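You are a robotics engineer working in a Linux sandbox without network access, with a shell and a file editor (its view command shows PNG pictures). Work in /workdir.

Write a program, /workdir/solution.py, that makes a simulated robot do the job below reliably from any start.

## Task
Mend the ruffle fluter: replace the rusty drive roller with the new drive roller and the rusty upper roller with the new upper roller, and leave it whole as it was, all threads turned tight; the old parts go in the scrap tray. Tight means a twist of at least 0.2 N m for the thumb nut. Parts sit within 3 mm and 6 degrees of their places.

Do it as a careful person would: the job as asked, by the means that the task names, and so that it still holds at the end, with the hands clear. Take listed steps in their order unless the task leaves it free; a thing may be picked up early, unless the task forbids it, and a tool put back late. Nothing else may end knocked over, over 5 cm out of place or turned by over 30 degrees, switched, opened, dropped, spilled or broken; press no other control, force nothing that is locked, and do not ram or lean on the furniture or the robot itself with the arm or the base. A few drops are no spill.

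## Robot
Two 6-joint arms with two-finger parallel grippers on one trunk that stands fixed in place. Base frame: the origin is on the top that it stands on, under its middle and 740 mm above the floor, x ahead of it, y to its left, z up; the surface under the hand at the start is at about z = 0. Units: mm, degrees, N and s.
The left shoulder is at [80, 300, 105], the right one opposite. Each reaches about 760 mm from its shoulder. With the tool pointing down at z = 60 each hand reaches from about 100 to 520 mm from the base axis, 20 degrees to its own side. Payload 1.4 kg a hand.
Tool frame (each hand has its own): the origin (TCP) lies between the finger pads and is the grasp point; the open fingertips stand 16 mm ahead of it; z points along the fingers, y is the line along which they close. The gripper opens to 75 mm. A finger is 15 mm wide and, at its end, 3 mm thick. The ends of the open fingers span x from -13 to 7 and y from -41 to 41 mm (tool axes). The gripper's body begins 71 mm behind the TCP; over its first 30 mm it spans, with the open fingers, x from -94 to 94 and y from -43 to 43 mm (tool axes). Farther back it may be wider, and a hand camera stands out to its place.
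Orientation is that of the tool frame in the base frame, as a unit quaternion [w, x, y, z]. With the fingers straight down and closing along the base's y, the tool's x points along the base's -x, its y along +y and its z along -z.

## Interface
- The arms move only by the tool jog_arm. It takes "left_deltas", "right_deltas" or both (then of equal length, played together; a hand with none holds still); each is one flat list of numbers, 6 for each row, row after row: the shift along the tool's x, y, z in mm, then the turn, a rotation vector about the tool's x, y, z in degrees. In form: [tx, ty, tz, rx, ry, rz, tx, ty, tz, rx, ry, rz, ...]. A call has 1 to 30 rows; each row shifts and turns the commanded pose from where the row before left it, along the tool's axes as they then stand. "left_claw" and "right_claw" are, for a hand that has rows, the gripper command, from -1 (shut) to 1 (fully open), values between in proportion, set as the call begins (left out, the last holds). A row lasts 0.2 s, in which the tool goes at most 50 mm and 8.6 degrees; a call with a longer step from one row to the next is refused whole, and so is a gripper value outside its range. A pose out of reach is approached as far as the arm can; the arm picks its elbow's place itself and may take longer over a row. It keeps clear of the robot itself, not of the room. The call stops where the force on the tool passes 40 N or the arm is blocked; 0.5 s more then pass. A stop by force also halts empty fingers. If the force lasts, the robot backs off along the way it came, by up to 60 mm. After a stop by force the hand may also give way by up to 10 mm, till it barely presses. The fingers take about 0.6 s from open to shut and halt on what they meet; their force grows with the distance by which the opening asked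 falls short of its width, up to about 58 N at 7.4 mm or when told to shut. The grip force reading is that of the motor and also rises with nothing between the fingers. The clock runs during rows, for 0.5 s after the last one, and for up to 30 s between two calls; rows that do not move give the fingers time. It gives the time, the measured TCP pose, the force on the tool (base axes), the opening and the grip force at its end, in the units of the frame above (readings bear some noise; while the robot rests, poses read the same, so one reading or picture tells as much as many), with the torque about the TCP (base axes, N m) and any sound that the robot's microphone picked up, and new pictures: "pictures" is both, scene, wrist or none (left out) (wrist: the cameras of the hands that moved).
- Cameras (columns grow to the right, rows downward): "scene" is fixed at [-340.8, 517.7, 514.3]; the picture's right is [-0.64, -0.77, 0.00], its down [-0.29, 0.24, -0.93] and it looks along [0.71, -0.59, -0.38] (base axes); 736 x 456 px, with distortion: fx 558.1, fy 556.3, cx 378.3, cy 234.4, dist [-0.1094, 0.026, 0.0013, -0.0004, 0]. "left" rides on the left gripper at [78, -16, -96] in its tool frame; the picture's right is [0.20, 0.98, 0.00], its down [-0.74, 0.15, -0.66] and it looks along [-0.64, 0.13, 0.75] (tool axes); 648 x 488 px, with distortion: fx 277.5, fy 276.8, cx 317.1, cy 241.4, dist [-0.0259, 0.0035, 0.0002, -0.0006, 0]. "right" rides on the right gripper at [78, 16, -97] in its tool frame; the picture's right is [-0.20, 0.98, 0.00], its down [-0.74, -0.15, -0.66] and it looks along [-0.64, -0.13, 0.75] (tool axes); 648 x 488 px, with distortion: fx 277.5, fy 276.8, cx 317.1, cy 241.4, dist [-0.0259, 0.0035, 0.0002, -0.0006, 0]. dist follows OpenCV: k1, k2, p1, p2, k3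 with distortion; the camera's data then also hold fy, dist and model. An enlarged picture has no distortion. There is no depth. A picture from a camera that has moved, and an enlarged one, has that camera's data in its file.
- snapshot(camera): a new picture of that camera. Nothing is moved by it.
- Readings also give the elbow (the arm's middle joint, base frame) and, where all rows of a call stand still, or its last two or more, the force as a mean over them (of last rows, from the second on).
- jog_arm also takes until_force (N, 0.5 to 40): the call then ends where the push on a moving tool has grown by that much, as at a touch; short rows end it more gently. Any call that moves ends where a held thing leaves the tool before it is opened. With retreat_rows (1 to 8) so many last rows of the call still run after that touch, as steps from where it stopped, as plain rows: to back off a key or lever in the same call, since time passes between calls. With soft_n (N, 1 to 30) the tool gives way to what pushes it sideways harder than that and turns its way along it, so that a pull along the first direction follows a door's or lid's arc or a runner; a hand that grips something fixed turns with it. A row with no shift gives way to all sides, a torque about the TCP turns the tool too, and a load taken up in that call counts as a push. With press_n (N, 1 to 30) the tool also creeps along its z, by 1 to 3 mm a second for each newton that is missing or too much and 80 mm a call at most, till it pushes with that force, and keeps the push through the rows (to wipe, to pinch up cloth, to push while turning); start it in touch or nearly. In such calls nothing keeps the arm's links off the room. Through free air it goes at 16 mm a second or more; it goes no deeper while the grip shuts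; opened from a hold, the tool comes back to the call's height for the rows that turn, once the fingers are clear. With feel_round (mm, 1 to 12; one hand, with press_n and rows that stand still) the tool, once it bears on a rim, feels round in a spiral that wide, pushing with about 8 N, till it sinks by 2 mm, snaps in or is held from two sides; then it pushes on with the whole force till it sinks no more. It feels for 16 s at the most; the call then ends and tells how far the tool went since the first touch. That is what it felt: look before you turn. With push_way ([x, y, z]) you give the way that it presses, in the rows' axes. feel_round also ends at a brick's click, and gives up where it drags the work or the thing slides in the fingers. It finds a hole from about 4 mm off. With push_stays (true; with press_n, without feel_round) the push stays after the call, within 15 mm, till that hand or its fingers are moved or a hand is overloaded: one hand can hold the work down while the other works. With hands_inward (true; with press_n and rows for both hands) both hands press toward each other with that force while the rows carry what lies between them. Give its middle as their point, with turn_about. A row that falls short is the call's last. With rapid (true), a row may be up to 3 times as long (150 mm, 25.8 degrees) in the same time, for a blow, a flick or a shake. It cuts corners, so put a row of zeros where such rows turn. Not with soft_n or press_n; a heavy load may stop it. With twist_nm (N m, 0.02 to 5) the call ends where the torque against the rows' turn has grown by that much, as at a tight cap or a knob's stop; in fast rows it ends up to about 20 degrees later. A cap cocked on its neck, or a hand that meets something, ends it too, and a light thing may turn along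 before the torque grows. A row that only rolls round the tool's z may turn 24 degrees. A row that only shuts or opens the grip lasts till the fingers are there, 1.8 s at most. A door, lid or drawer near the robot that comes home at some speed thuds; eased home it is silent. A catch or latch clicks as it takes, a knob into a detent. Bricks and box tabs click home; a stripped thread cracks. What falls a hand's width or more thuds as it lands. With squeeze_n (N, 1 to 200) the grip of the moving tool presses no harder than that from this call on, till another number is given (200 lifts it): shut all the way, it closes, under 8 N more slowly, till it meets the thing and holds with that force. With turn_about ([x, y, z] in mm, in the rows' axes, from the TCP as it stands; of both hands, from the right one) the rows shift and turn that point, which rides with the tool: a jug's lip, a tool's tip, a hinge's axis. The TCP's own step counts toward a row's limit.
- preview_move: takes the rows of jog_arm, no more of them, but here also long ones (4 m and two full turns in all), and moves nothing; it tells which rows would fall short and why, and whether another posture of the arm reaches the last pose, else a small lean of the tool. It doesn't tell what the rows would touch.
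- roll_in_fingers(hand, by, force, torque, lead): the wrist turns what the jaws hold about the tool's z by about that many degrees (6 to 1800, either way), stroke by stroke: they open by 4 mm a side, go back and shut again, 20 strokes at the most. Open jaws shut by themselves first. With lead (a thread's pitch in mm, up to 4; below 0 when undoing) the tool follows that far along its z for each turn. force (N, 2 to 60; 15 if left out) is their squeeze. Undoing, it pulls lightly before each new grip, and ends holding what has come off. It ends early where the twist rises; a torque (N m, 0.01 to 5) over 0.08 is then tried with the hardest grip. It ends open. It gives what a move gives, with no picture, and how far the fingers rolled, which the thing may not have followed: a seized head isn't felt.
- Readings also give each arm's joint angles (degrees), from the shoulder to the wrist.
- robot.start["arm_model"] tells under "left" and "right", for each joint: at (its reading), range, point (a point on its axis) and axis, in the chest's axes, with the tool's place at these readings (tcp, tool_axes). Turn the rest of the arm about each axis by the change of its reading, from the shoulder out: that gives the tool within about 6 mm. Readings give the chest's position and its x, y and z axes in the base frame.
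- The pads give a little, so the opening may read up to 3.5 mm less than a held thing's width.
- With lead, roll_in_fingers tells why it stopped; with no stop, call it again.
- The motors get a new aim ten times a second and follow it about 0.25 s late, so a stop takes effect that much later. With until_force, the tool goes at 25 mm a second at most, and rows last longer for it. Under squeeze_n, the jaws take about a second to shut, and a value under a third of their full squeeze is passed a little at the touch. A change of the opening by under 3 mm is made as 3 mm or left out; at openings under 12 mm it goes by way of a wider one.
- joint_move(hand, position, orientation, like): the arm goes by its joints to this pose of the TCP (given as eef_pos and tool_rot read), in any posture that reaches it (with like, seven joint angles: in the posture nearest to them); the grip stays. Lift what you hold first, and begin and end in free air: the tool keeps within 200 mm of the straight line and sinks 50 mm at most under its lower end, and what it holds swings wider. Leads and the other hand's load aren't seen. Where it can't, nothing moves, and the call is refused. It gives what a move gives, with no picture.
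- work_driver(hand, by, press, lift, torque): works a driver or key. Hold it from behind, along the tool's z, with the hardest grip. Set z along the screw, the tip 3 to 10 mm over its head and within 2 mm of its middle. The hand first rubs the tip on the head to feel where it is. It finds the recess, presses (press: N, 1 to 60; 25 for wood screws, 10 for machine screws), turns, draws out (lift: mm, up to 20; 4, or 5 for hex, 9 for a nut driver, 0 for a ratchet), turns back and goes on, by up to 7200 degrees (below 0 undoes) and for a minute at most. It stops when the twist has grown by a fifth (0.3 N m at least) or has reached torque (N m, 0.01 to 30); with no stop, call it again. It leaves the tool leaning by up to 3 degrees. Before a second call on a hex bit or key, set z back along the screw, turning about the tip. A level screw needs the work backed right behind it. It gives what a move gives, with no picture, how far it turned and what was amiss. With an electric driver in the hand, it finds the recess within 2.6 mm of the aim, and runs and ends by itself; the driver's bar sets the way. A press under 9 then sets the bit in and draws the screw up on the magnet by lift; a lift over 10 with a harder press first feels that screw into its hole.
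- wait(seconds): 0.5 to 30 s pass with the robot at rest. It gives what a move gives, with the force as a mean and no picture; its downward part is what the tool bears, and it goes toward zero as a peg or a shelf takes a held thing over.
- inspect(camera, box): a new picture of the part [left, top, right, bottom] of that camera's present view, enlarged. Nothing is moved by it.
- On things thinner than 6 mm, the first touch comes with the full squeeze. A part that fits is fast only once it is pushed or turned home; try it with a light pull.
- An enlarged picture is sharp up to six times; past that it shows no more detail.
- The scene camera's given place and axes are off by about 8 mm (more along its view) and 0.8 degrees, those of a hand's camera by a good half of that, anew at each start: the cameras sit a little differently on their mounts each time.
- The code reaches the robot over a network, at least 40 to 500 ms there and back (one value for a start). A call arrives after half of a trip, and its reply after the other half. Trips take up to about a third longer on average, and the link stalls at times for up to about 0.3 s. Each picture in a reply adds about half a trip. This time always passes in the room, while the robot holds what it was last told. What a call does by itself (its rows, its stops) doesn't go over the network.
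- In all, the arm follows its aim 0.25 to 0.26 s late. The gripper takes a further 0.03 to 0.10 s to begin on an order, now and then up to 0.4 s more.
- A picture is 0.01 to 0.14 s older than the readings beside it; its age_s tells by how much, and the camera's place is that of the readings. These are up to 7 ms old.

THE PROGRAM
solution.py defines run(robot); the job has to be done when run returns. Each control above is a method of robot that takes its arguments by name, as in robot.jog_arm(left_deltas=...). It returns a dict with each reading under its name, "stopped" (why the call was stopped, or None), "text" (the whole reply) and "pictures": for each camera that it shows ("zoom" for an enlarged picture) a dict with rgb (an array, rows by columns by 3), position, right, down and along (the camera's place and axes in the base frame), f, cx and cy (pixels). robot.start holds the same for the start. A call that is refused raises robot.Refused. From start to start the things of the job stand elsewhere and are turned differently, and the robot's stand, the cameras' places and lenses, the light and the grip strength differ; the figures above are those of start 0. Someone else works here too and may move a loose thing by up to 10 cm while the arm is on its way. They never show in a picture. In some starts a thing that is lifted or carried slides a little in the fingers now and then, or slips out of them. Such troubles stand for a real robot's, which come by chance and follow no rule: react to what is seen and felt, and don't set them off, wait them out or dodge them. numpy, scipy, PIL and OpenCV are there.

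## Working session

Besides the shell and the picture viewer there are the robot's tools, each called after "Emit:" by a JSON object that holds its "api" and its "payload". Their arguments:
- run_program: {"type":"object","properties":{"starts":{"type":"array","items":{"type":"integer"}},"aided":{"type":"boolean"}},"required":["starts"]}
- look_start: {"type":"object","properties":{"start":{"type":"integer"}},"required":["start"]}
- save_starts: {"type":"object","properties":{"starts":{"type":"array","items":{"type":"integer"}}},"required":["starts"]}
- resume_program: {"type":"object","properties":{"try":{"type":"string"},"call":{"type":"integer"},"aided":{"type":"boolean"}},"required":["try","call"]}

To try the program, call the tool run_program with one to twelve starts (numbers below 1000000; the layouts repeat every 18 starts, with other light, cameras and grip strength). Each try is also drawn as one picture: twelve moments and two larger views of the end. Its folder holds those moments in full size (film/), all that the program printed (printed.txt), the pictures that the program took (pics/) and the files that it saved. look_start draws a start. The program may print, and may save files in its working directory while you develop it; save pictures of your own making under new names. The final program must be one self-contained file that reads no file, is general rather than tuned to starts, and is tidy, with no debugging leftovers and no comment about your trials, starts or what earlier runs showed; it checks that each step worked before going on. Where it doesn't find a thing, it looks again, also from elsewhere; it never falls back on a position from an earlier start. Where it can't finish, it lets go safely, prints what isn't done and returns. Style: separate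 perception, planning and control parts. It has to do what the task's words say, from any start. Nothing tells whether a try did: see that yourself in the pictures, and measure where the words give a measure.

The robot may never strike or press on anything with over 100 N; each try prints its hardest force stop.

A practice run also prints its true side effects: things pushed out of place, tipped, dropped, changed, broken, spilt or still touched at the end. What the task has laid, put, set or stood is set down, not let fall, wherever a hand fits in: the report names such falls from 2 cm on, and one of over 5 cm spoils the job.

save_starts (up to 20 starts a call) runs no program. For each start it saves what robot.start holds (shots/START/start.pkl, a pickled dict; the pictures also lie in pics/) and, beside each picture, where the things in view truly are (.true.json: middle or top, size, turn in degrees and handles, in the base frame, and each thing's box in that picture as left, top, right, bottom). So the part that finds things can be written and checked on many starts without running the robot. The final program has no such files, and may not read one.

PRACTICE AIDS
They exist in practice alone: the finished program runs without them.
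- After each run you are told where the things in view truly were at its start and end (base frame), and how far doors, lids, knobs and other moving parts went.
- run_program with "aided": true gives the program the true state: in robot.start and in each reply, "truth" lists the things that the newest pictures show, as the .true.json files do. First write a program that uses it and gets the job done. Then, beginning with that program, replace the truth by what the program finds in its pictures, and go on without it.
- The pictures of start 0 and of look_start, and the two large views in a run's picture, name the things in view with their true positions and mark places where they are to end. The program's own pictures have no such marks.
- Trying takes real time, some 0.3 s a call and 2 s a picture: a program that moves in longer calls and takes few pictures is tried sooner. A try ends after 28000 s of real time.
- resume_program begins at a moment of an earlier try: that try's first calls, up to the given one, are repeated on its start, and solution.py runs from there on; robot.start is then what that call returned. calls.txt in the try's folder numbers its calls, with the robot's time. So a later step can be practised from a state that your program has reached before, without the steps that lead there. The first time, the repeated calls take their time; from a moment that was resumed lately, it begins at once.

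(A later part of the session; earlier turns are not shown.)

```bash
cd /workdir && cat src/c_vision.py src/d_scene.py
```

```text
# ================================================================ perception: finding them in pictures

Edges = namedtuple("Edges", "points pixels normals steps")
Match = namedtuple("Match", "pose covariance score count")


def camera_pose(picture):
    axes = np.c_[picture["right"], picture["down"], picture["along"]]
    return pose(picture["position"], Rotation.from_matrix(axes).as_matrix())


class View:
    """A picture without distortion. Points and poses given to it are in the camera's frame."""

    def __init__(self, picture, tint=(0, 0)):
        rgb = np.asarray(picture["rgb"])
        self.size = np.array(rgb.shape[1::-1])
        self.focal = picture["f"]
        self.centre = np.array([picture["cx"], picture["cy"]]) - 0.5
        if picture.get("dist") is not None:
            given, wanted = (np.array([[self.focal, 0, self.centre[0]], [0, fy, self.centre[1]], [0, 0, 1]])
                             for fy in (picture["fy"], self.focal))
            maps = cv2.initUndistortRectifyMap(given, np.asarray(picture["dist"], float), None, wanted,
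                                               rgb.shape[1::-1], cv2.CV_32FC1)
            rgb = cv2.remap(rgb, *maps, cv2.INTER_LINEAR, borderMode=cv2.BORDER_REPLICATE)
        self.rgb, self.tint = rgb, tint
        self.free = np.ones(rgb.shape[:2], np.uint8)
        self._blurred = {}

    def blurred(self, sigma):
        if sigma not in self._blurred:
            self._blurred[sigma] = cv2.GaussianBlur(shade(self.rgb), (0, 0), sigma)
        return self._blurred[sigma]

    def project(self, points):
        return self.focal * points[..., :2] / np.maximum(points[..., 2:], 1) + self.centre

    def rays(self, pixels):
        return np.c_[(pixels - self.centre) / self.focal, np.ones(len(pixels))]

    def shows(self, points):
        pixels = self.project(points)
        inside = (points[:, 2] > 15) & (pixels > 3).all(1) & (pixels < self.size - 4).all(1)
        column, row = np.clip(pixels, 0, self.size - 1).astype(int).T
        return inside & (self.free[row, column] > 0)

    def blot(self, mask, points):
        """Clears the part of a mask that the hull of the points covers."""
        corners = cv2.convexHull(self.project(points).clip(-1e4, 1e4).astype(np.int32))
        cv2.fillConvexPoly(mask, corners, 0)
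        cv2.polylines(mask, [corners], True, 0, int(self.focal / 70))

    def hide_gripper(self, tool, opening):
        for hull in [on_finger(hull, side, opening) for hull in FINGER_HULLS for side in (-1, 1)] + [GRIPPER_HULL]:
            self.blot(self.free, apply(tool, hull))


def sample(image, pixels):
    pixels = pixels.astype(np.float32)
    return cv2.remap(image, pixels[..., 0], pixels[..., 1], cv2.INTER_LINEAR, borderMode=cv2.BORDER_REPLICATE)


def cast(solids, rays, starts=((0, 0, 0),)):
    """For rays, by default from the camera: at what multiple of itself each meets a solid, and which (-1: none)."""
    nearest, hit = np.full(len(rays), np.inf), np.full(len(rays), -1)
    for index, solid in enumerate(solids):
        eye, way = apply(inverse(solid.pose), starts), rays @ solid.pose[:3, :3] + 1e-12
        low, high = (-solid.half - eye) / way, (solid.half - eye) / way
        enter, leave = np.minimum(low, high).max(1), np.maximum(low, high).min(1)
        if solid.round:
            a, b, c = ((u[:, :2] * v[:, :2]).sum(1) for u, v in ((way, way), (way, eye), (eye, eye)))
            root = np.sqrt(np.maximum(b * b - a * (c - solid.half[0] ** 2), 0))
            enter, leave = np.maximum(enter, (-b - root) / a), np.minimum(leave, (-b + root) / a)
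        closer = (enter < leave) & (enter > 0) & (enter < nearest)
        nearest[closer], hit[closer] = enter[closer], index
    return nearest, hit


def materials_hit(solids, hit):
    return np.array([solid.material for solid in solids] + [MATERIALS.index("table")])[hit]


def materials_seen(solids, rays, depth, hit):
    """What shows where cast rays end: the material there, or that which a mirror shows."""
    seen = materials_hit(solids, hit)
    dull = [solid for solid in solids if MATERIALS[solid.material] not in ("steel", "mirror")]
    mirrored = seen == MATERIALS.index("mirror")
    if mirrored.any():
        rays, normals = rays[mirrored], np.array([solids[index].pose[:3, 2] for index in hit[mirrored]])
        bounced = rays - 2 * normals * (rays * normals).sum(1, keepdims=True)
        seen[mirrored] = materials_hit(dull, cast(dull, bounced, rays * depth[mirrored, None])[1])
    return seen


def outline(solid, spacing):
    """Rows of (point on a contour of the solid, its tangent, the shift that its bevel causes)."""
    eye, half = inverse(solid.pose)[:3, 3], solid.half
    pieces = [np.zeros((0, 9))]

    def add_line(middle, axis, shift):
        count = max(2, int(2 * half[axis] / spacing))
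        rows = np.tile(np.r_[middle, np.eye(3)[axis], shift], (count, 1))
        rows[:, axis] = ((np.arange(count) + 0.5) / count * 2 - 1) * (half[axis] - solid.bevel)
        pieces.append(rows)

    if solid.round:
        angles = np.linspace(0, 2 * np.pi, max(20, int(2 * np.pi * half[0] / spacing)), endpoint=False)
        cos, sin, zero = np.cos(angles), np.sin(angles), 0 * angles
        opening = np.arccos(min(1, half[0] / np.hypot(eye[0], eye[1])))
        for side in (-1, 1):
            pieces.append(np.c_[np.c_[cos, sin, side + zero] * half, -sin, cos, zero, zero, zero, zero])
            angle = np.arctan2(eye[1], eye[0]) + side * opening
            add_line(half * (np.cos(angle), np.sin(angle), 0), 2, np.zeros(3))
    else:
        for axis in range(3):
            for signs in ((-1, -1), (-1, 1), (1, -1), (1, 1)):
                corner = np.insert(np.array(signs, float), axis, 0)
                if (corner * eye > half).sum() == 1:
                    out = unit(np.cross(np.eye(3)[axis], corner * half - eye))
                    out *= np.sign(out @ corner)
                    add_line(corner * half, axis, out * solid.bevel * (1 - out @ corner))
    rows = np.vstack(pieces).reshape(-1, 3, 3) @ solid.pose[:3, :3].T
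    rows[:, 0] += solid.pose[:3, 3]
    return rows


def normals_at(view, points, tangents):
    along = unit(view.project(points + 0.01 * tangents) - view.project(points))
    return np.c_[along[:, 1], -along[:, 0]]


def visible_edges(view, solids, others, spacing=2.0):
    """The contours of the solids that part two materials in this view, with the step in shade to expect."""
    outlines = [outline(solid, spacing) for solid in solids]
    owner = np.concatenate([np.full(len(rows), index) for index, rows in enumerate(outlines)])
    rows = np.vstack(outlines)
    shown = view.shows(rows[:, 0])
    owner, (points, tangents, shifts) = owner[shown], rows[shown].transpose(1, 0, 2)
    pixels, normals = view.project(points), normals_at(view, points, tangents)
    aside = normals * view.focal / points[:, 2:]
    everything = solids + others
    rays = np.vstack([points, view.rays(pixels - aside), view.rays(pixels + aside)])
    depth, hit = cast(everything, rays)
    before, after = materials_seen(everything, rays, depth, hit).reshape(3, -1)[1:]
    in_front = depth[:len(points)] > 1 - 0.4 / points[:, 2]
    keep = in_front & (before != after) & (hit.reshape(3, -1)[1:] == owner).any(0)
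    points = (points + shifts)[keep]
    return Edges(points, view.project(points), normals[keep], (SHADES[after] - SHADES[before])[keep])


def finger_edges(view, tool, opening):
    starts, ways = FINGER_OUTLINE[:-1], np.diff(FINGER_OUTLINE, axis=0)
    counts = np.maximum(3, np.linalg.norm(ways, axis=1) // 1.5).astype(int)
    line = np.vstack([start + way * ((np.arange(count) + 0.5) / count)[:, None]
                      for start, way, count in zip(starts, ways, counts)])
    points = apply(tool, np.vstack([on_finger(line, side, opening) for side in (-1, 1)]))
    tangents = np.vstack([np.repeat(ways, counts, 0) * (-side, -1, -side) for side in (-1, 1)]) @ tool[:3, :3].T
    shown = view.shows(points)
    points, tangents = points[shown], tangents[shown]
    steps = np.tile(SHADES[0] - SHADES[1], (len(points), 1))
    return Edges(points, view.project(points), normals_at(view, points, tangents), steps)


def edge_strength(gradients, steps, sigma):
    """How well the gradients (per pixel, across each edge) agree with the expected steps: 0 to 1."""
    along = np.einsum("nkc,nc->nk", gradients, unit(steps))
    agreement = np.clip(along / (np.linalg.norm(gradients, axis=2) + 1e-6), 0, 1)
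    return along * agreement ** 2 * 5 * np.hypot(sigma, 1) / np.linalg.norm(steps, axis=1)[:, None]


def edge_candidates(view, edges, reach):
    """Offsets (in pixels, along the normals) and weights of the steps found near each expected edge."""
    sigma = 1 if reach < 14 else 2
    offsets = np.arange(-reach - 2, reach + 3)
    line = sample(view.blurred(sigma), edges.pixels[:, None] + offsets[:, None] * edges.normals[:, None])
    strength = edge_strength((line[:, 2:] - line[:, :-2]) / 2, edges.steps, sigma)
    left, middle, right = strength[:, :-2], strength[:, 1:-1], strength[:, 2:]
    peak = (middle > left) & (middle >= right) & (middle > 0.15)
    fraction = np.where(peak, 0.5 * (left - right) / np.minimum(left + right - 2 * middle, -1e-9), 0)
    return offsets[2:-2] + fraction, np.where(peak, np.tanh(middle), 0)


def best_shift(view, edges_at, guess, reach):
    """Slides the outline across the picture, by up to reach mm, to where it meets the most edges."""
    edges = edges_at(guess)
    if len(edges.points) < 12:
        return guess, 0.0
    edges = Edges(*(field[::1 + len(field) // 250] for field in edges))
    scale = view.focal / np.median(edges.points[:, 2])
    sigma = max(1, round(scale * max(0.6, reach / 30)))
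    ticks = np.arange(0, reach * scale + sigma, 1.5 * sigma)
    shifts = grid(*[np.r_[-ticks[:0:-1], ticks]] * 2)
    pixels = edges.pixels[:, None] + shifts
    across = sigma * edges.normals[:, None]
    gradients = (sample(view.blurred(sigma), pixels + across) - sample(view.blurred(sigma), pixels - across))
    scores = np.tanh(edge_strength(gradients / (2 * sigma), edges.steps, sigma)).mean(0)
    best = (scores * (1 - 0.1 * (shifts ** 2).sum(1) / (reach * scale) ** 2)).argmax()
    middle = edges.pixels.mean(0)
    return pose(rotation=swing(*view.rays(np.array([middle, middle + shifts[best]])))) @ guess, scores[best]


def refine(view, edges_at, start, prior, covariance, reaches):
    """Moves a pose till its edges lie on those of the picture, holding it to the prior as the covariance says."""
    stiffness, current = np.linalg.inv(covariance), start
    for reach in reaches:
        edges = edges_at(current)
        points, rows = edges.points, np.arange(len(edges.points))
        if len(points) < 12:
            return Match(prior, covariance, 0.0, len(points))
        scale = view.focal / np.median(points[:, 2])
        span = int(max(3, reach * scale))
        offsets, weights = edge_candidates(view, edges, span)
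        slope = np.c_[edges.normals, -(edges.normals * points[:, :2]).sum(1) / points[:, 2]]
        slope = slope * view.focal / points[:, 2:] @ current[:3, :3]
        jacobian = np.c_[slope, np.radians(np.cross(apply(inverse(current), points), slope))]
        drift, step = twist_of(inverse(prior) @ current), np.zeros(6)
        for width in np.geomspace(0.7 * span, max(1, 0.25 * span), 6):
            support = weights / (1 + ((offsets - (jacobian @ step)[:, None]) / width) ** 2) ** 2
            chosen = rows, support.argmax(1)
            weighted = jacobian.T * support[chosen] / (width ** 2 + (0.5 * scale) ** 2)
            information = weighted @ jacobian + stiffness
            step = np.linalg.solve(information, weighted @ offsets[chosen] - stiffness @ drift)
        current = current @ from_twist(step)
    agrees = (weights[chosen] > 0.2) & (np.abs(offsets[chosen] - jacobian @ step) < max(1.2, 0.7 * scale))
    return Match(current, np.linalg.inv(information), agrees.mean(), len(points))


def match(view, edges_at, prior, covariance):
    """The pose near the prior that explains the picture best; a doubtful prior is tried from several starts."""
    points = edges_at(prior).points
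    if len(points) < 12:
        return Match(prior, covariance, 0.0, len(points))
    lever = adjoint(inverse(pose(points.mean(0))) @ prior)[:2]
    doubt = np.sqrt(np.trace(lever @ covariance @ lever.T))
    reaches = (7, 5, 3, 2, 1.2) if doubt > 4 else (3.5, 2, 1.2)
    best = refine(view, edges_at, prior, prior, covariance, reaches)
    draws = np.random.default_rng(0).multivariate_normal(np.zeros(6), covariance, 6 if doubt > 4 else 2)
    for draw in [np.zeros(6), *draws]:
        if best.score > 0.88:
            break
        start = best_shift(view, edges_at, prior @ from_twist(draw), min(45, 2 + 3 * doubt))[0]
        found = refine(view, edges_at, start, prior, covariance, reaches)
        if found.score > best.score + 0.02:
            best = found
    return best


def edges_of(view, solids, others=()):
    return lambda where: visible_edges(view, placed(solids, where), list(others))


def tint_of(view):
    """The camera's colour cast, from what the view shows of the grey bench top."""
    shades = view.blurred(1)
    plain = (np.linalg.norm(shades[..., 1:], axis=2) < 0.6) & (shades[..., 0] > DARK) & (view.free > 0)
    return np.median(shades[plain], axis=0)[1:] - SHADES[0, 1:] if plain.sum() > 500 else np.zeros(2)


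def colour_mask(view, material, distance, rivals):
    """The pixels that look more like a material, seen from about a distance, than like its rivals.

    Black is told by its darkness, steel by its grey streaks, everything else by its hue.
    """
    brightness, hues = view.blurred(1)[..., 0], view.blurred(1)[..., 1:] - view.tint
    if material == "black":
        return brightness < DARK
    if material == "steel":
        wide, narrow = (np.ones((int(width * view.focal / distance) | 1,) * 2, np.uint8) for width in (12, 8))
        streaks = cv2.morphologyEx(view.blurred(0.6)[..., 0], cv2.MORPH_TOPHAT, wide) > 0.15
        grey = (np.linalg.norm(hues - SHADES[0, 1:], axis=2) < 0.25) & (brightness > DARK)
        return cv2.morphologyEx((streaks & grey).astype(np.uint8), cv2.MORPH_CLOSE, narrow) > 0
    names = [material] + [name for name in rivals if not name.startswith(material)]
    return np.linalg.norm(hues[..., None, :] - SHADES[list(map(MATERIALS.index, names)), 1:], axis=3).argmin(2) == 0


def coverage(view, solids, others):
    """What share of the solids is in view, and what share of that has its colour; each for the worst material."""
    corners = np.vstack([corners_of(solid) for solid in solids])
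    outer, distance = view.project(corners).clip(-view.size, 2 * view.size), np.linalg.norm(corners.mean(0))
    pixels = grid(*np.linspace(outer.min(0), outer.max(0), 70).T)
    rays = view.rays(pixels)
    own = materials_hit(solids, cast(solids, rays)[1])
    shown = view.shows(distance * rays) & (cast(solids + others, rays)[1] < len(solids))
    column, row = np.clip(pixels, 0, view.size - 1).astype(int).T
    shares = [(1.0, 1.0)]
    for material in {MATERIALS[solid.material] for solid in solids} - {"mirror"}:
        expected = own == MATERIALS.index(material)
        coloured = colour_mask(view, material, distance, ["table"])[row, column][expected & shown]
        shares.append((len(coloured) / (expected.sum() + 1), coloured.mean() if len(coloured) > 15 else 1))
    return np.min(shares, axis=0)


def on_level(view, camera, pixels, height):
    """The bench points at a height that pixels show."""
    rays = view.rays(pixels) @ camera[:3, :3].T
    return camera[:3, 3] + rays * (height - camera[2, 3]) / np.minimum(rays[:, 2:], -1e-3)


def footprint(points):
    """The middle and the direction of the least rectangle round level points, as a pose on the bench top."""
    middle, (width, length), yaw = cv2.minAreaRect(points[:, :2].astype(np.float32))
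    return flat(*middle, 0, (yaw + 90 * (width > length) + 90) % 180 - 90)


def patches(view, camera, material, area, known=()):
    """Outlines of the patches of a material that no known solid explains; the nearest in area comes first."""
    distances = np.linalg.norm(on_level(view, camera, grid(*map(np.arange, view.size)), 0) - camera[:3, 3], axis=1)
    mask = view.free * (colour_mask(view, material, camera[2, 3], MATERIALS) & (distances.reshape(view.size).T < 650))
    for solid in placed(known, inverse(camera)):
        if MATERIALS[solid.material].startswith(material) and view.shows(corners_of(solid)).any():
            view.blot(mask, corners_of(solid))
    mask = cv2.morphologyEx(mask, cv2.MORPH_OPEN, np.ones((4, 4), np.uint8))
    mask = cv2.morphologyEx(mask, cv2.MORPH_CLOSE, np.ones((9, 9), np.uint8))
    outlines = [contour[:, 0] for contour in cv2.findContours(mask, cv2.RETR_EXTERNAL, cv2.CHAIN_APPROX_SIMPLE)[0]]
    shares = np.array([cv2.contourArea(on_level(view, camera, pixels, 20)[:, :2].astype(np.float32)) / area
                       for pixels in outlines])
    return [outlines[index] for index in np.argsort(np.abs(np.log(shares + 1e-6))) if 0.15 < shares[index] < 5]

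# ================================================================ perception: the things of the job

HALF_TURN = flat(0, 0, 0, 180)
COMPASS = range(0, 360, 45)
GOOD_FIT = 0.5


class Thing:
    """Something on the bench and where it is believed to be (None: not seen yet).

    While it is lost, its clue is the pose to begin looking at. It is askew if it was found propped on something,
    and jammed if it did not sit right when it was fitted.
    """
    material, area, good_fit = "black", 20000, GOOD_FIT

    def __init__(self, name, solids, home=None):
        self.name, self.solids, self.home = name, solids, home
        corners = np.vstack([corners_of(solid) for solid in solids])
        self.low, self.high = corners.min(0), corners.max(0)
        self.middle, self.size = (self.low + self.high) / 2, np.linalg.norm(self.high - self.low)
        self.holder, self.grip, self.last_rest = None, None, home
        self.clue, self.askew, self.jammed = None, False, False

    @property
    def pose(self):
        return self.holder.tool @ self.grip if self.holder else self.last_rest

    @property
    def centre(self):
        return apply(self.pose, self.middle)

    def put(self, where):
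        self.holder, self.grip, self.last_rest, self.clue = None, None, where, None

    def lose(self):
        self.clue, self.holder, self.grip = self.pose, None, None

    def corners(self, margin=0, where=None):
        return apply(self.pose if where is None else where, box_corners(self.low - margin, self.high + margin))

    def covers(self, point, margin=0):
        """Whether a point is straight over or under it."""
        local = apply(inverse(self.pose), point)
        return (np.abs(local - self.middle) < (self.high - self.low) / 2 + margin)[:2].all()

    def twins(self, where):
        """The poses that look the same."""
        return [where, where @ HALF_TURN]

    def misfit(self, goal):
        """How far it is from a pose: mm and degrees."""
        offset = min((inverse(twin) @ self.pose for twin in self.twins(goal)), key=angle_of)
        return np.linalg.norm(offset[:3, 3]), angle_of(offset)

    def is_at(self, goal, shift, degrees):
        return np.less(self.misfit(goal), (shift, degrees)).all()

    def resting(self, yaw=0.0, tilt=(0, 0, 0)):
        """Its pose, so turned, when it rests on the bench with its middle over the origin."""
        where = flat(0, 0, 0, yaw) @ pose(rotation=turn(tilt)) @ pose(-self.middle)
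        return raised(where, -min(bottom_of(solid) for solid in placed(self.solids, where)))

    def ways_to_lie(self):
        """How it may be found, if a patch of its colour runs along y."""
        return [self.resting()]

    def ways_to_leave(self):
        """How it may be set down for a change of grip."""
        return [flat(0, 0, 0, yaw) @ self.ways_to_lie()[0] for yaw in COMPASS]


class Stand(Thing):
    """Something that parts lie in."""

    def __init__(self, name, solids, material, area):
        super().__init__(name, solids)
        self.material, self.area = material, area

    def ways_to_lie(self):
        return [self.resting(0), self.resting(90)]


class Yoke(Thing):
    """Parts tell their widths to grip, their entry (the way down from first touch to home) and the play in that."""
    material, area = "red", 5000
    widths, entry, play = (16,), STUD_TOP - POST_TOP, 4

    def __init__(self):
        super().__init__("yoke", yoke_shape(), flat(0, 0, POST_TOP))

    def grasps(self):
        """Tool poses that take it, in its own frame; the best come first."""
        return [hand_down((0, 0, 18.5), 90, lean) @ pose((0, 0, -6)) for lean in (5, 10, 15, 20, 25, -5, -15)]


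class Nut(Thing):
    material, area = "brass", 750
    widths, entry, play = (25.5, 13), STUD_TOP - PLATE_TOP, 3.5
    LYING, TOPPLING = 75, 115

    def __init__(self, side):
        super().__init__(side + " thumb nut", nut_shape(), flat(*STUDS[side], PLATE_TOP))

    def twins(self, where):
        return [where @ flat(0, 0, 0, yaw) for yaw in range(0, 360, 15)]

    def misfit(self, goal):
        return np.linalg.norm(self.pose[:3, 3] - goal[:3, 3]), angle_between(self.pose[:3, 2], goal[:3, 2])

    def ways_to_lie(self):
        lying = [self.resting(yaw, (0, self.LYING, 0)) for yaw in COMPASS]
        return [self.resting(), self.resting(0, (0, 180, 0)), *lying]

    def ways_to_leave(self):
        tilted = [self.resting(yaw, (0, tilt, 0)) for tilt in (self.LYING, self.TOPPLING) for yaw in COMPASS]
        return [self.resting(), *tilted]

    def grasps(self):
        """Grasps from above, for turning it; then slanted ones on its head and its stem, for standing it up."""
        straight = [hand_down((0, 0, 29), 0, lean) @ pose((-0.5, 0, -11.5)) for lean in (3, 6, 9, 12, 15, 20)]
        slants = [(29, lean) for lean in (42, -30, 47, 36, -35, 60, -60, 75, -75, 90, -90)]
        slants += [(8, lean) for lean in (-140, 155, -150, 148, -135, 165, -165)]
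        return straight + [pose((0, 0, z), turn((0, -lean, 0))) @ hand_down((0, 0, 8)) for z, lean in slants]


class Roller(Thing):
    area, widths, play = 4500, (28,), 5.5

    def __init__(self, rusty, drive):
        self.material, self.drive = "rust" if rusty else "steel", drive
        knob = ("rusty knob" if rusty else "black") if drive else None
        name = ("rusty " if rusty else "new ") + ("drive roller" if drive else "upper roller")
        super().__init__(name, roller_shape(self.material, knob), flat(0, 0, 52 if drive else 80))
        self.entry = POST_TOP + self.widths[0] / 2 - self.home[2, 3]
        if not rusty:
            self.good_fit = 0.33
            self.put(None)

    def twins(self, where):
        return [where] if self.drive else [where, where @ HALF_TURN]

    def misfit(self, goal):
        tilt = min(angle_between(self.pose[:3, 1], twin[:3, 1]) for twin in self.twins(goal))
        return np.linalg.norm(self.pose[:3, 3] - goal[:3, 3]), tilt

    def ways_to_lie(self):
        """The knob props up one end of a drive roller."""
        return [self.resting(yaw, (-3.4, 0, 0)) for yaw in (0, 180)] if self.drive else [self.resting()]

    def grasps(self):
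        return [hand_down((0, shift, 0), yaw, lean) @ pose((0, 0, -6))
                for shift in (0, -20, 20) for lean in (10, 14, 18, 22, 3) for yaw in (90, -90)]


class Scene:
    def __init__(self):
        self.frame = Thing("frame", frame_shape(), np.eye(4))
        self.tray = Stand("scrap tray", tray_shape(), "blue", 55000)
        self.cradle = Stand("cradle", cradle_shape(), "wood", 25000)
        self.yoke, self.nuts = Yoke(), [Nut(side) for side in STUDS]
        self.rusty_drive, self.rusty_upper = Roller(True, True), Roller(True, False)
        self.new_drive, self.new_upper = Roller(False, True), Roller(False, False)
        self.things = [self.frame, self.tray, self.cradle, self.yoke, *self.nuts,
                       self.rusty_drive, self.rusty_upper, self.new_drive, self.new_upper]

    def known(self):
        return [thing for thing in self.things if thing.pose is not None and thing.clue is None]

    def fluter(self):
        """The frame and the parts that sit in it."""
        return [thing for thing in self.known()
                if thing.home is not None and not thing.holder and thing.is_at(thing.home, 8, 5)]

    def stand_of(self, part):
        """The tray or the cradle, if a part last lay in it."""
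        for stand in (self.tray, self.cradle):
            if stand.pose is not None and part.last_rest is not None and part is not stand:
                if stand.covers(apply(part.last_rest, part.middle)):
                    return stand
        return None

    def haunts(self, thing):
        """Poses in which a lost thing is likely to be, in groups that one picture can show."""
        groups = [[where] for where in (thing.last_rest, thing.clue, thing.home) if where is not None]
        if thing in (self.new_drive, self.new_upper):
            groups += [[self.cradle.pose @ flat(x, 0, 35, yaw) for yaw in (0, 180)[:1 + thing.drive]] for x in (-40, 40)]
        return groups

    def supports(self):
        """What a part may come to lie on, and at what height."""
        return [(thing, height) for thing, height in ((self.frame, BASE_TOP), (self.frame, POST_TOP), (self.tray, 4),
                                                      (self.cradle, 8), (self.cradle, 25)) if thing in self.known()]

    def update(self, thing, where):
        """Notes where a thing rests; what lies in it has moved along."""
        for part in self.things:
            if self.stand_of(part) is thing and not part.holder:
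                motions = [twin @ inverse(thing.pose) for twin in thing.twins(where)]
                part.last_rest = min(motions, key=angle_of) @ part.last_rest
        thing.put(where)

    def solids(self, things):
        return [solid for thing in things for solid in placed(thing.solids, thing.pose)]

    def solids_besides(self, things):
        return self.solids([thing for thing in self.known() if thing not in things])
```

```bash
cd /workdir && cat src/e_kin.py src/f_eye.py
```

```text
# ================================================================ perception: where the hands are

JOINTS = [0, 1, 3, 4, 5, 6]


def reading_pose(reply, hand):
    w, x, y, z = reply[hand + "_tool_rot"]
    return pose(reply[hand + "_eef_pos"], Rotation.from_quat([x, y, z, w]).as_matrix())


class Chain:
    """An arm as its readings describe it, in the robot's base frame."""

    def __init__(self, start, hand):
        model, chest = start["arm_model"][hand], np.array(start["chest position"])
        self.rest = np.array(model["at"])[JOINTS]
        self.low, self.high = np.array(model["range"])[JOINTS].T
        self.points = np.array(model["point"])[JOINTS] + chest
        self.axes = unit(np.array(model["axis"])[JOINTS])
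        self.tool = pose(model["tcp"] + chest, Rotation.from_matrix(np.array(model["tool_axes"]).T).as_matrix())

    def forward(self, angles):
        """The tool's pose, and its twist (in its own axes) for a degree of each joint."""
        link, twists = np.eye(4), []
        for point, axis, angle in zip(self.points, self.axes, angles - self.rest):
            twists.append(adjoint(link @ pose(point)) @ np.r_[0, 0, 0, axis])
            link = link @ pose(point) @ pose(rotation=turn(axis * angle)) @ pose(-point)
        tool = link @ self.tool
        return tool, adjoint(inverse(tool)) @ np.array(twists).T

    def solve(self, target, angles):
        """The joint angles for a tool pose, starting from the given ones; limits are not applied."""
        for _ in range(40):
            tool, jacobian = self.forward(angles)
            step = np.linalg.lstsq(jacobian, twist_of(inverse(tool) @ target), rcond=None)[0]
            angles = angles + step / max(1, np.abs(step).max() / 20)
            if np.abs(step).max() < 0.003:
                break
        return (angles + 180) % 360 - 180


class Belief:
    """Where a tool truly is on the bench, given its readings: a Kalman filter fed by pictures.

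    The state holds an offset and a play for each joint, a shift of the arm's foot with its turn about z,
    and a shift of the tool.
    """

    def __init__(self, chain, bench):
        self.chain, self.base = chain, inverse(bench)
        self.state = np.zeros(19)
        self.covariance = spread(*[1.8] * 6, *[0.15] * 6, 20, 20, 8, 5, 2, 2, 2)
        self.slack = np.zeros(6)

    def _parts(self, state):
        offsets = state[:6] + state[6:12] * self.slack
        return flat(*state[12:16]) @ self.base, offsets, pose(state[16:])

    @property
    def robot_frame(self):
        return self._parts(self.state)[0]

    @property
    def limits(self):
        """The joints' limits as readings: an offset brings one of a joint's stops nearer."""
        offsets = self.state[:6]
        return self.chain.low + np.maximum(-offsets - 1, 0), self.chain.high - np.maximum(offsets - 1, 0)

    def tool(self, angles, state=None):
        foot, offsets, tip = self._parts(self.state if state is None else state)
        return foot @ self.chain.forward(angles + offsets)[0] @ tip

    def angles(self, target, near):
        foot, offsets, tip = self._parts(self.state)
        return self.chain.solve(inverse(foot) @ target @ inverse(tip), near + offsets) - offsets

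    def sensitivity(self, angles):
        back = inverse(self.tool(angles))
        return np.array([twist_of(back @ self.tool(angles, self.state + 0.01 * step)) / 0.01
                         for step in np.eye(len(self.state))]).T

    def moved(self, change):
        self.slack = np.clip(self.slack + change / 0.3, -1, 1)
        travel = np.abs(change)
        self.loosen(np.sqrt(0.07 ** 2 * np.minimum(travel, 1) + 0.025 ** 2 * travel))

    def loosen(self, degrees):
        self.covariance[:6, :6] += spread(*degrees * np.ones(6))

    def learn(self, lever, expected, innovation, remaining):
        """Takes in a fit that moved a pose by innovation and cut its covariance from expected to remaining."""
        gain = self.covariance @ lever.T @ np.linalg.inv(expected)
        self.state = self.state + gain @ innovation
        self.covariance = self.covariance - gain @ (expected - remaining) @ gain.T


# ================================================================ perception: the camera on a wrist

FIXED = spread(*[0.05] * 6)
BENCH_DEPTH = 425
Sighting = namedtuple("Sighting", "match where lever expected")
Find = namedtuple("Find", "sighting view where in_view coloured quality")


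def looseness(where, shift, yaw, rise=0.3, tilt=0.2):
    """Covariance, in the frame of a bench pose, of a thing that can slide and turn on its support."""
    lever = adjoint(pose(rotation=where[:3, :3].T))
    return lever @ spread(shift, shift, rise, tilt, tilt, yaw) @ lever.T


class Eye:
    """Takes pictures from where its arm stands, and corrects the scene and the arm's belief by them."""

    def __init__(self, robot, arm, scene):
        self.robot, self.arm, self.scene = robot, arm, scene
        picture = robot.start["pictures"][arm.hand]
        self.wide = View(picture)
        self.tint = tint_of(self.wide)
        self.given_mount = inverse(camera_pose(picture)) @ reading_pose(robot.start, arm.hand)
        self.mount = self.given_mount

    @property
    def camera(self):
        return self.arm.tool @ inverse(self.mount)

    def look(self, points=None):
        """A picture, enlarged to the given bench points where there are any."""
        hand = self.arm.hand
        if points is None:
            picture = self.robot.snapshot(camera=hand)["pictures"][hand]
        else:
            picture = self.robot.inspect(camera=hand, box=self._box_round(points))["pictures"]["zoom"]
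        self.arm.read(camera_pose(picture) @ self.given_mount)
        view = View(picture, self.tint)
        view.hide_gripper(self.mount, self.arm.opening)
        return view

    def _box_round(self, points):
        whole = self.wide.size
        pixels = np.clip(self.wide.project(apply(inverse(self.camera), points)), 0, whole)
        size = whole * np.clip((np.ptp(pixels, axis=0) / whole).max() * 1.1, 1 / 6, 1)
        corner = np.clip((pixels.min(0) + pixels.max(0) - size) / 2, 0, whole - size)
        return [int(value) for value in (*corner, *(corner + size))]

    def calibrate(self):
        """Finds how the camera sits on its mount from the outline of the fingers. Tells whether it could."""
        opening = self.arm.opening
        tips = [on_finger(FINGER_OUTLINE, side, opening + 30) for side in (-1, 1)]
        view = self.look(apply(self.arm.tool, np.vstack(tips + [[(20, 0, 30)]])))
        view.free[:] = 1
        lever = adjoint(inverse(self.given_mount))
        found = match(view, lambda tool: finger_edges(view, tool, opening), self.given_mount,
                      lever @ spread(3.5, 3.5, 5, 0.3, 0.3, 0.3) @ lever.T)
        if found.score > 0.7:
            self.mount = found.pose
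        return found.score > 0.7

    def fit(self, view, solids, where, looseness, others):
        """Fits solids near a bench pose, allowing for their looseness and for the doubt about the arm."""
        belief, to_camera = self.arm.belief, inverse(self.camera)
        lever = -adjoint(inverse(where) @ self.arm.tool) @ belief.sensitivity(self.arm.angles)
        expected = lever @ belief.covariance @ lever.T + looseness
        found = match(view, edges_of(view, solids, placed(others, to_camera)), to_camera @ where, expected)
        return Sighting(found, where, lever, expected)

    def accept(self, sighting):
        """Corrects the belief by a fit, and returns the bench pose of what was fitted."""
        innovation = twist_of(inverse(sighting.where) @ self.camera @ sighting.match.pose)
        self.arm.belief.learn(sighting.lever, sighting.expected, innovation, sighting.match.covariance)
        return self.camera @ sighting.match.pose

    def anchor(self, view=None):
        """Corrects the belief by the sight of the bolted-down fluter. Tells whether that was seen."""
        parts = self.scene.fluter()
        sighting = self.fit(view or self.look(), self.scene.solids(parts), np.eye(4), FIXED,
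                            self.scene.solids_besides(parts))
        if sighting.match.score >= GOOD_FIT:
            self.accept(sighting)
        return sighting.match.score >= GOOD_FIT

    def find_fluter(self):
        """Ties a belief that knows only the robot's frame to the bench. Tells whether it could."""
        arm, yoke, view = self.arm, self.scene.yoke, self.look()
        camera = self.camera
        for pixels in patches(view, camera, yoke.material, 2 * yoke.area)[:4]:
            arm.belief = Belief(arm.chain, footprint(on_level(view, camera, pixels, yoke.centre[2] + 4)))
            if self.anchor(view):
                return True
        arm.belief = Belief(arm.chain, np.eye(4))
        return False

    def weigh(self, view, thing, where, looseness):
        """Fits a thing near a pose, and rates the fit by its edges, its colours and how much of it is in view."""
        others = self.scene.solids_besides([thing])
        sighting = self.fit(view, thing.solids, where, looseness, others)
        found = sighting.match
        in_view, coloured = coverage(view, placed(thing.solids, found.pose), placed(others, inverse(self.camera)))
        return Find(sighting, view, self.camera @ found.pose, in_view, coloured,
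                    found.score * coloured * (0.3 + 0.7 * in_view))

    def spot(self, thing, shift, yaw, rise=0.3, tilt=0.2, doubt=0.0):
        """Looks at a thing where it is believed to rest. Tells whether it is there; doubt asks for a better fit."""
        if thing.askew:
            rise, tilt = max(rise, 2), max(tilt, 2)
        find = self.weigh(self.look(thing.corners(4 + shift)), thing, thing.pose,
                          looseness(thing.pose, shift, yaw, rise, tilt))
        if find.sighting.match.score < thing.good_fit + doubt or find.coloured < 0.5:
            return False
        self.scene.update(thing, self.accept(find.sighting))
        return True

    def gauge(self, thing):
        """Measures how a held thing lies between the fingers, where it may have slid. Tells whether it could."""
        view = self.look(thing.corners(10))
        lever = adjoint(inverse(thing.grip) @ pose((0, 0, 8)))
        others = placed(self.scene.solids_besides([thing]), inverse(self.camera))
        best = None
        for slide, swivel, cant in ((2.5, 3, 0.6), (6, 10, 200 / thing.size)):
            found = match(view, edges_of(view, thing.solids, others), self.mount @ thing.grip,
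                          lever @ spread(slide, 0.6, slide, cant, swivel, cant) @ lever.T)
            if best is None or found.score > best.score + 0.03:
                best = found
            if best.score > 0.78:
                break
        if best.score >= GOOD_FIT:
            thing.grip = inverse(self.mount) @ best.pose
        return best.score >= GOOD_FIT

    def slid_to(self, where, height):
        """A pose that looks nearly the same from here: moved along the line of sight to a height."""
        sight = where[:3, 3] - self.camera[:3, 3]
        return pose(sight * (height - where[2, 3]) / sight[2]) @ where

    def guesses(self, view, thing, pixels):
        """Poses of a thing that would give a patch: on the bench top, or on top of something else."""
        found = []
        for support, height in [(None, 0)] + ([] if isinstance(thing, Stand) else self.scene.supports()):
            place = footprint(on_level(view, self.camera, pixels, height + apply(thing.resting(), thing.middle)[2]))
            if self._is_on_bench(place) and (support is None or support.covers(place[:3, 3], 10)):
                found += [raised(place, height) @ way for way in thing.ways_to_lie()]
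        return found

    def sight(self, thing):
        """Looks for a lost thing all over the view: at its haunts, and at patches of its colour.

        A clear sight ends its being lost. Returns the bench point of the best glimpse, if there was any.
        """
        view = self.look()
        self.anchor(view)
        groups = [group for group in self.scene.haunts(thing)
                  if view.shows(apply(inverse(self.camera), thing.corners(0, group[0]))).any()]
        outlines = patches(view, self.camera, thing.material, thing.area, self.scene.solids_besides([thing]))
        groups += islice(filter(None, (self.guesses(view, thing, pixels) for pixels in outlines)), 3)
        finds = []
        for guesses in groups:
            view = self.look(thing.corners(20, guesses[0]))
            finds += [self.weigh(view, thing, guess, looseness(guess, 0.05 * thing.size + 3, 8)) for guess in guesses]
        finds = [find for find in finds if find.coloured > 0.3 and self._has_room(thing, find.where)]
        if not finds:
            return None
        best = level = max(finds, key=lambda find: find.quality)
        if not isinstance(thing, Stand):
            propped = self.weigh(level.view, thing, level.where, looseness(level.where, 4, 5, 5, 8))
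            if propped.quality > level.quality + 0.08 and self._has_room(thing, propped.where):
                best = propped
        if best.sighting.match.score > thing.good_fit + 0.07 and min(best.in_view, best.coloured) > 0.57:
            self.scene.update(thing, self.accept(best.sighting))
            thing.askew = best is not level
        return apply(best.where, thing.middle)

    def _is_on_bench(self, where):
        """Whether a pose is in front of the leaflet, whose drawings look like parts."""
        return 0 < (inverse(self.arm.belief.robot_frame) @ where)[0, 3] < BENCH_DEPTH

    def _has_room(self, thing, where):
        """Whether a thing so placed is neither under the bench top nor inside something else."""
        solids = placed(thing.solids, where)
        middles = np.array([solid.pose[:3, 3] for solid in solids])
        inside = gaps(middles, self.scene.solids_besides([thing])).min() < -3.5
        return min(map(bottom_of, solids)) > -10 and (isinstance(thing, Stand) or not inside)
```

```bash
cd /workdir && cat src/g_plan.py src/h_arm.py
```

```text
# ================================================================ planning: grips, strokes and free places

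Plan = namedtuple("Plan", "arm grasp goal final")
MAST_RADIUS, ARM_FOOT_RADIUS = 38, 55
FINGER_ROOM = 10
CARES = (1, 0.5, 0, -0.5)


def turned_about(axis, tool, degrees, rise=0.0):
    """A tool pose turned about the upright line through a point."""
    return flat(axis[0], axis[1], rise, degrees) @ flat(-axis[0], -axis[1]) @ tool


def opening_for(part):
    return part.widths[0] + 2 * FINGER_ROOM


def stroke_limits(arm, axis, tool):
    """How far, clockwise and anticlockwise, the tool can swing about a stud."""
    limits = []
    for way in (-1, 1):
        degrees = 30
        while degrees < 90 and arm.reaches(turned_about(axis, tool, way * (degrees + 10), 6), 4):
            degrees += 10
        limits.append(way * degrees)
    return limits


def wrist_turn(arm, tool):
    return abs((yaw_of(tool) - arm.bearing(tool[:3, 3]) + 180) % 360 - 180)


def clear_height(part, where):
    """How far a part has to rise straight up from a pose before it is free of the fluter."""
    in_fluter = np.linalg.norm(where[:2, 3] - part.home[:2, 3]) < 15
    return max(0, part.home[2, 3] + part.entry + 5 - where[2, 3]) if in_fluter else 0


class Planner:
    """Chooses hands, grasps and places. Where no choice leaves full room to spare, it makes do with less care."""

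    def __init__(self, scene, arms):
        self.scene, self.arms = scene, arms

    def nearest_arms(self, *places):
        return sorted(self.arms, key=lambda arm: max(np.linalg.norm(place[:2] - arm.foot[:2]) for place in places))

    def robot_body(self, berth=0):
        """The mast and the arms' feet, with a berth round them."""
        mast = peg(*self.arms[0].belief.robot_frame[:2, 3], (0, 300), 2 * (MAST_RADIUS + berth), "black")
        return [mast] + [peg(*arm.foot[:2], (0, 300), 2 * (ARM_FOOT_RADIUS + berth), "black") for arm in self.arms]

    # ---- grasps

    def has_room(self, tool, opening, obstacles, care):
        """Whether the hand keeps clear. The room asked for grows with the distance from the fingertips."""
        local = hand_points(opening)
        points = apply(tool, local)
        wanted = 1 + 0.12 * max(care, 0) * np.hypot(local[:, 0], 16 - local[:, 2]) + 10 * min(care, 0)
        if gaps(points, self.robot_body()).min() < 4 * care:
            return False
        return (np.minimum(points[:, 2], gaps(points, obstacles)) >= wanted).all()

    def handiest(self, arm, part, poses, grasp, care):
        """Of poses of a part, that in which the arm can hold it so with the least turned wrist; None if there is none."""
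        obstacles = self.scene.solids_besides([part])
        for where in sorted(poses, key=lambda where: wrist_turn(arm, where @ grasp)):
            tool = where @ grasp
            lean = angle_between(tool[:3, 2], np.array([0, 0, -1.0]))
            if lean > (27 if clear_height(part, where) else 52) or abs(tool[2, 1]) > 0.25 or wrist_turn(arm, tool) > 130:
                continue
            if care >= 0 and arm.has_balked_near(tool):
                continue
            if all(arm.reaches(raised(tool, height), 3 + 3 * care) for height in (0, max(15, clear_height(part, where)))):
                if self.has_room(tool, opening_for(part), obstacles + placed(part.solids, where), care):
                    return where
        return None

    def transfer(self, part, goals):
        """The first move that takes a part toward one of the goals; the nearer arm and the best grasp come first."""
        for care in CARES:
            plan = self._route(part, goals, care)
            if plan:
                return plan
        raise Trouble(f"no hand can take the {part.name} where it has to go")

    def _route(self, part, goals, care):
        """Searches back from the goals, through places where the grip can be changed, to where the part is."""
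        grasps = part.grasps()
        holds = [(arm, index) for arm in self.nearest_arms(part.centre, goals[0][:3, 3]) for index in range(len(grasps))]
        stations = [[part.pose], goals]

        @lru_cache(None)
        def held_at(station, arm, index):
            poses = [twin for where in stations[station] for twin in part.twins(where)]
            return self.handiest(arm, part, poses, grasps[index], care)

        def link(start, end):
            return next((hold for hold in holds if held_at(start, *hold) is not None
                         and held_at(end, *hold) is not None), None)

        queue = [1]
        for end in queue:
            hold = link(0, end)
            if hold:
                offset = inverse(part.pose) @ held_at(0, *hold)
                return Plan(hold[0], offset @ grasps[hold[1]], held_at(end, *hold) @ inverse(offset), end == 1)
            if all(held_at(0, *hold) is None for hold in holds):
                return None
            if end == 1:
                stations += [[where] for where in self.resting_places(part, part.ways_to_leave())]
            queue += [start for start in range(2, len(stations)) if start not in queue and link(start, end)]
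        return None

    def reachable_with(self, arm, part, goals):
        """The first of the goals that a held part can be taken to as it lies in the hand; None if there is none."""
        for care in CARES:
            for goal in goals:
                where = self.handiest(arm, part, part.twins(goal), inverse(part.grip), care)
                if where is not None:
                    return where
        return None

    # ---- places

    def free_place(self, part, way, wish, obstacles, berth):
        """A roomy pose for a part that lies in a given way, on the robot's side of the fluter and near a wish.

        Also returns how much room there is round it.
        """
        ticks = [np.linspace(low, high, 2 + int((high - low) / 25)) for low, high in zip(part.low, part.high)]
        body = np.unique(np.round(apply(way, grid(*ticks)) * (1, 1, 0) + (0, 0, 3)), axis=0)
        places = grid(range(-190, -70, 10), range(-280, 281, 10), 0)
        room = gaps((places[:, None] + body).reshape(-1, 3), obstacles + self.robot_body(berth))
        room = np.minimum(room.reshape(len(places), -1).min(1), 35)
        best = np.argmax(room - 0.1 * np.linalg.norm(places[:, :2] - wish, axis=1))
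        return flat(*places[best]) @ way, room[best]

    def parking_places(self):
        """Where the yoke and the nuts wait while the rollers are changed."""
        middle = self.arms[0].belief.robot_frame[1, 3] / 2
        places, obstacles = {}, self.scene.solids(self.scene.known())
        for part in (self.scene.yoke, *self.scene.nuts):
            places[part] = self.free_place(part, part.resting(), (-115, middle + 1.9 * part.home[1, 3]), obstacles, 78)[0]
            obstacles += placed(part.solids, places[part])
        return places

    def resting_places(self, part, ways):
        """Poses in which a part can be left for a while, lying in one of the given ways."""
        obstacles = self.scene.solids_besides([part])
        found = [self.free_place(part, way, (-115, y), obstacles, 50) for way in ways for y in (100, -100)]
        poses = [where for where, room in found if room > 15]
        if isinstance(part, Roller):
            poses += self.tray_places(part)
        return poses

    def tray_places(self, roller):
        """The rollers lie side by side in the tray, slanted so that the wrist has turn to spare."""
        tray = self.scene.tray
        along = tray.pose @ (HALF_TURN if abs(yaw_of(tray.pose)) > 90 else np.eye(4)) @ flat(0, 0, 4, -15)
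        others = self.scene.solids_besides([roller, tray])
        line = np.array([(0, y, 14) for y in range(-90, 91, 15)])
        places = [along @ flat(x * (-1 if roller.drive else 1), 0) for x in (32, -32, 55, -55, 0)]
        places.sort(key=lambda place: -min(gaps(apply(place, line), others).min(), 35))
        return [places[0] @ way for way in roller.ways_to_lie()]

    def lookouts(self, near):
        """Arms and tool poses for looking at a bench point from several sides, then round it, then all over the bench."""
        aims = [(near[0] + x, near[1] + y, aside) for x, y, aside in (
            (0, 0, 0), (0, 0, 60), (0, 0, -60), (0, 130, 20), (0, -130, -20), (-100, 0, 40), (100, 0, -40))]
        aims += [(x, side * y, side * aside) for side in (1, -1)
                 for x, y, aside in ((-130, 90, 0), (-60, 250, 0), (40, 330, 20), (80, 90, -50))]
        for x, y, aside in aims:
            point = np.array([x, y, 20])
            for arm in self.nearest_arms(point):
                tool = self._lookout(arm, point, aside)
                if tool is not None and self.has_room(tool, FULL_OPENING, [], 1):
                    yield arm, tool
                    break

    def _lookout(self, arm, point, aside):
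        """A tool pose that has a point in the part of the camera's view which the fingers leave free."""
        tool = hand_down((point[0], point[1], 190), arm.bearing(point) + aside, 8)
        for _ in range(2):
            camera, ray = tool @ inverse(arm.eye.mount), tool[:3, :3] @ turn((0, -19, 0))[:, 2]
            target = camera[:3, 3] + ray * (point[2] - camera[2, 3]) / ray[2]
            try:
                tool = arm.leaned(hand_down(tool[:3, 3] + (point - target) * (1, 1, 0), arm.bearing(point) + aside, 8))
            except Trouble:
                return None
        return tool



# ================================================================ control: one arm

FRICTION_LAG = np.array([0.33, 0.66, 0.48, 0.58, 0.42, 0.44])
LIMIT_ROOM = np.array([4, 4, 15, 4, 4, 4])
FULL_OPENING, EMPTY_OPENING = 75.0, 8.0
CRUISE_HEIGHT = 180


def rows_between(start, end, rapid):
    """The fewest rows for jog_arm that lead from one pose to another."""
    twist = twist_of(inverse(start) @ end)
    count = int(max(np.linalg.norm(twist[:3]) / 49, np.linalg.norm(twist[3:]) / (25 if rapid else 8.5))) + 1
    poses = [from_twist(twist * step / count) for step in range(count + 1)]
    return [twist_of(inverse(a) @ b) for a, b in zip(poses, poses[1:])]


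def line_between(start, end, stride):
    twist = twist_of(inverse(start) @ end)
    count = int(max(np.linalg.norm(twist[:3]) / stride, np.linalg.norm(twist[3:]) / 6)) + 1
    return [start @ from_twist(twist * step / count) for step in range(1, count + 1)]


class Arm:
    def __init__(self, robot, hand, scene):
        self.robot, self.hand = robot, hand
        self.side = 1 if hand == "left" else -1
        self.chain = Chain(robot.start, hand)
        self.belief = Belief(self.chain, np.eye(4))
        self.eye = Eye(robot, self, scene)
        self.angles = self.chain.rest.copy()
        self.note(robot.start)
        self.command = self.angles.copy()
        self.balks = []

    # ---- readings

    def note(self, reply):
        self.opening = reply[self.hand + "_opening"]
        self.read(reading_pose(reply, self.hand))
        return reply

    def read(self, tool):
        angles = self.chain.solve(tool, self.angles)
        self.belief.moved(angles - self.angles)
        self.angles = angles

    @property
    def tool(self):
        return self.belief.tool(self.angles)

    def holds(self, part):
        return any(abs(self.opening - width) < 4 for width in part.widths)

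    def steady_twist(self):
        """The torque on the tool about the upright, as a mean at rest."""
        return self.note(self.robot.wait(seconds=0.5))[self.hand + "_ft_torque"][2]

    # ---- reach

    @property
    def foot(self):
        return apply(self.belief.robot_frame, self.chain.points[0])

    def bearing(self, point):
        """The azimuth of a point as seen from the arm's foot."""
        return np.degrees(np.arctan2(point[1] - self.foot[1], point[0] - self.foot[0]))

    def angles_for(self, target):
        return self.belief.angles(target, self.chain.rest)

    def reaches(self, target, margin):
        angles, (low, high) = self.angles_for(target), self.belief.limits
        miss = np.abs(twist_of(inverse(self.belief.tool(angles)) @ target)).max()
        return min(*(angles - low), *(high - angles)) >= margin and miss < 0.1

    def leaned(self, target, pivot=None):
        """The target, leaning about a bench point no more than the joints' limits demand."""
        if self.reaches(target, 3):
            return target
        point = np.zeros(3) if pivot is None else apply(inverse(target), pivot)

        def misses(angles):
            offset = inverse(target) @ self.belief.tool(angles)
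            return np.r_[apply(offset, point) - point, 0.1 * turn_of(offset)]

        low, high = self.belief.limits
        best = least_squares(misses, self.chain.rest, bounds=(low + LIMIT_ROOM, high - 3.5), ftol=1e-4)
        if np.linalg.norm(best.fun) > 6:
            raise Trouble("a place is out of reach")
        return self.belief.tool(best.x)

    def holding(self, part, where):
        """The tool pose that puts a held part at a pose."""
        return self.leaned(where @ inverse(part.grip), where[:3, 3])

    def has_balked_near(self, target):
        """Whether the arm has failed to get to a like pose before."""
        return any(np.linalg.norm(balk[:3, 3] - target[:3, 3]) < 60 and angle_of(inverse(balk) @ target) < 25
                   for balk in self.balks)

    # ---- motion

    def jog(self, rows, **options):
        options[self.hand + "_deltas"] = [float(value) for row in rows for value in row]
        return self.note(self.robot.jog_arm(**options))

    def follow(self, path, **options):
        """Commands the joints through a path. Returns why it was stopped, if it was."""
        path = np.clip(path, *self.belief.limits + np.array([[0.6], [-0.6]]))
        tools = [self.chain.forward(angles)[0] for angles in [self.command, *path]]
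        rows = [row for a, b in zip(tools, tools[1:]) for row in rows_between(a, b, options.get("rapid"))]
        for first in range(0, len(rows), 30):
            reply = self.jog(rows[first:first + 30], **options)
            if reply["stopped"] or "out of reach" in reply["text"]:
                self.command = self.angles.copy()
                return reply["stopped"] or "out of reach"
        self.command = path[-1]
        return None

    def _drag(self, path, touching=False, **options):
        """Takes the joints through a path, with the command running ahead of them by their friction.

        In free air, whatever else then lies between command and joints is put down to load or drift.
        """
        commands, lead = [], self.command - self.angles
        for before, after in zip([self.angles, *path], path):
            lead = np.clip(lead + 3 * (after - before), -FRICTION_LAG, FRICTION_LAG)
            commands.append(after + lead)
        had_hold = self.opening > EMPTY_OPENING
        stopped = self.follow(commands, **options)
        if stopped and had_hold and self.opening < EMPTY_OPENING:
            raise Trouble(f"a part slipped from the {self.hand} hand")
        if stopped and not touching and np.abs(path[-1] - self.angles).max() > 1.5:
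            self.balks.append(self.belief.tool(path[-1]))
            raise Trouble(f"the {self.hand} arm was held up")
        if not stopped and not touching:
            self.command = self.angles + lead + np.clip(0.6 * (self.command - self.angles - lead), -0.3, 0.3)
        return stopped

    def _joint_path(self, poses, start):
        path = [start]
        for target in poses:
            path.append(self.belief.angles(target, path[-1]))
        return path[1:]

    def sweep(self, poses, **options):
        """Takes the tool through bench poses, one for each row."""
        return self._drag(self._joint_path(poses, self.angles), **options)

    def move(self, target, stride=12.0, **options):
        """Takes the tool along a line to a bench pose, so many mm in a row."""
        return self.sweep(line_between(self.tool, target, stride), **options)

    def travel(self, target):
        """Takes the tool to a bench pose: up, across above everything on the bench, and down."""
        here = self.tool
        shift = twist_of(inverse(here) @ target)
        if np.linalg.norm(target[:2, 3] - here[:2, 3]) < 15 and np.linalg.norm(shift[3:]) < 20:
            return self.move(target, 20)
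        up, over = (self.leaned(raised(end, max(0, CRUISE_HEIGHT - end[2, 3]))) for end in (here, target))
        path = self._joint_path(line_between(here, up, 25), self.angles)
        change = self.angles_for(over) - path[-1]
        count = int(np.abs(change / (4, 5, 6, 7, 7, 7.5)).max()) + 1
        path += [path[-1] + change * step / count for step in range(1, count + 1)]
        return self._drag(path + self._joint_path(line_between(over, target, 22), path[-1]))

    def rise(self, height):
        self.move(self.leaned(raised(self.tool, height)), 15)

    def nudge(self, motion):
        """Moves the command by a small motion in the bench frame, whatever holds the tool back."""
        return self.follow([self.belief.angles(motion @ self.belief.tool(self.command), self.command)])

    def relax(self):
        """Stops pressing on whatever the tool touches."""
        return self.follow([self.angles])

    def miss(self, target):
        """How far the tool is from a target; height counts for less, and a degree for about a millimetre."""
        shift = (target[:3, 3] - self.tool[:3, 3]) * (1, 1, 0.5)
        return max(np.linalg.norm(shift), angle_of(inverse(self.tool) @ target) / 0.8)

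    def settle(self, target, within, tries=4):
        """Works the tool through the joints' friction onto a target in free air."""
        for _ in range(tries):
            if self.miss(target) < within:
                return
            change = self.angles_for(target) - self.angles
            if np.abs(change).max() > 1.2:
                self.move(target)
            else:
                self.follow([self.command + 0.9 * change])
                self.command = self.angles + np.clip(self.command - self.angles, -1.8 * FRICTION_LAG, 1.8 * FRICTION_LAG)

    def grip(self, opening):
        claw = float(np.clip(2 * opening / FULL_OPENING - 1, -1, 1))
        self.jog([np.zeros(6)], **{self.hand + "_claw": claw})
```

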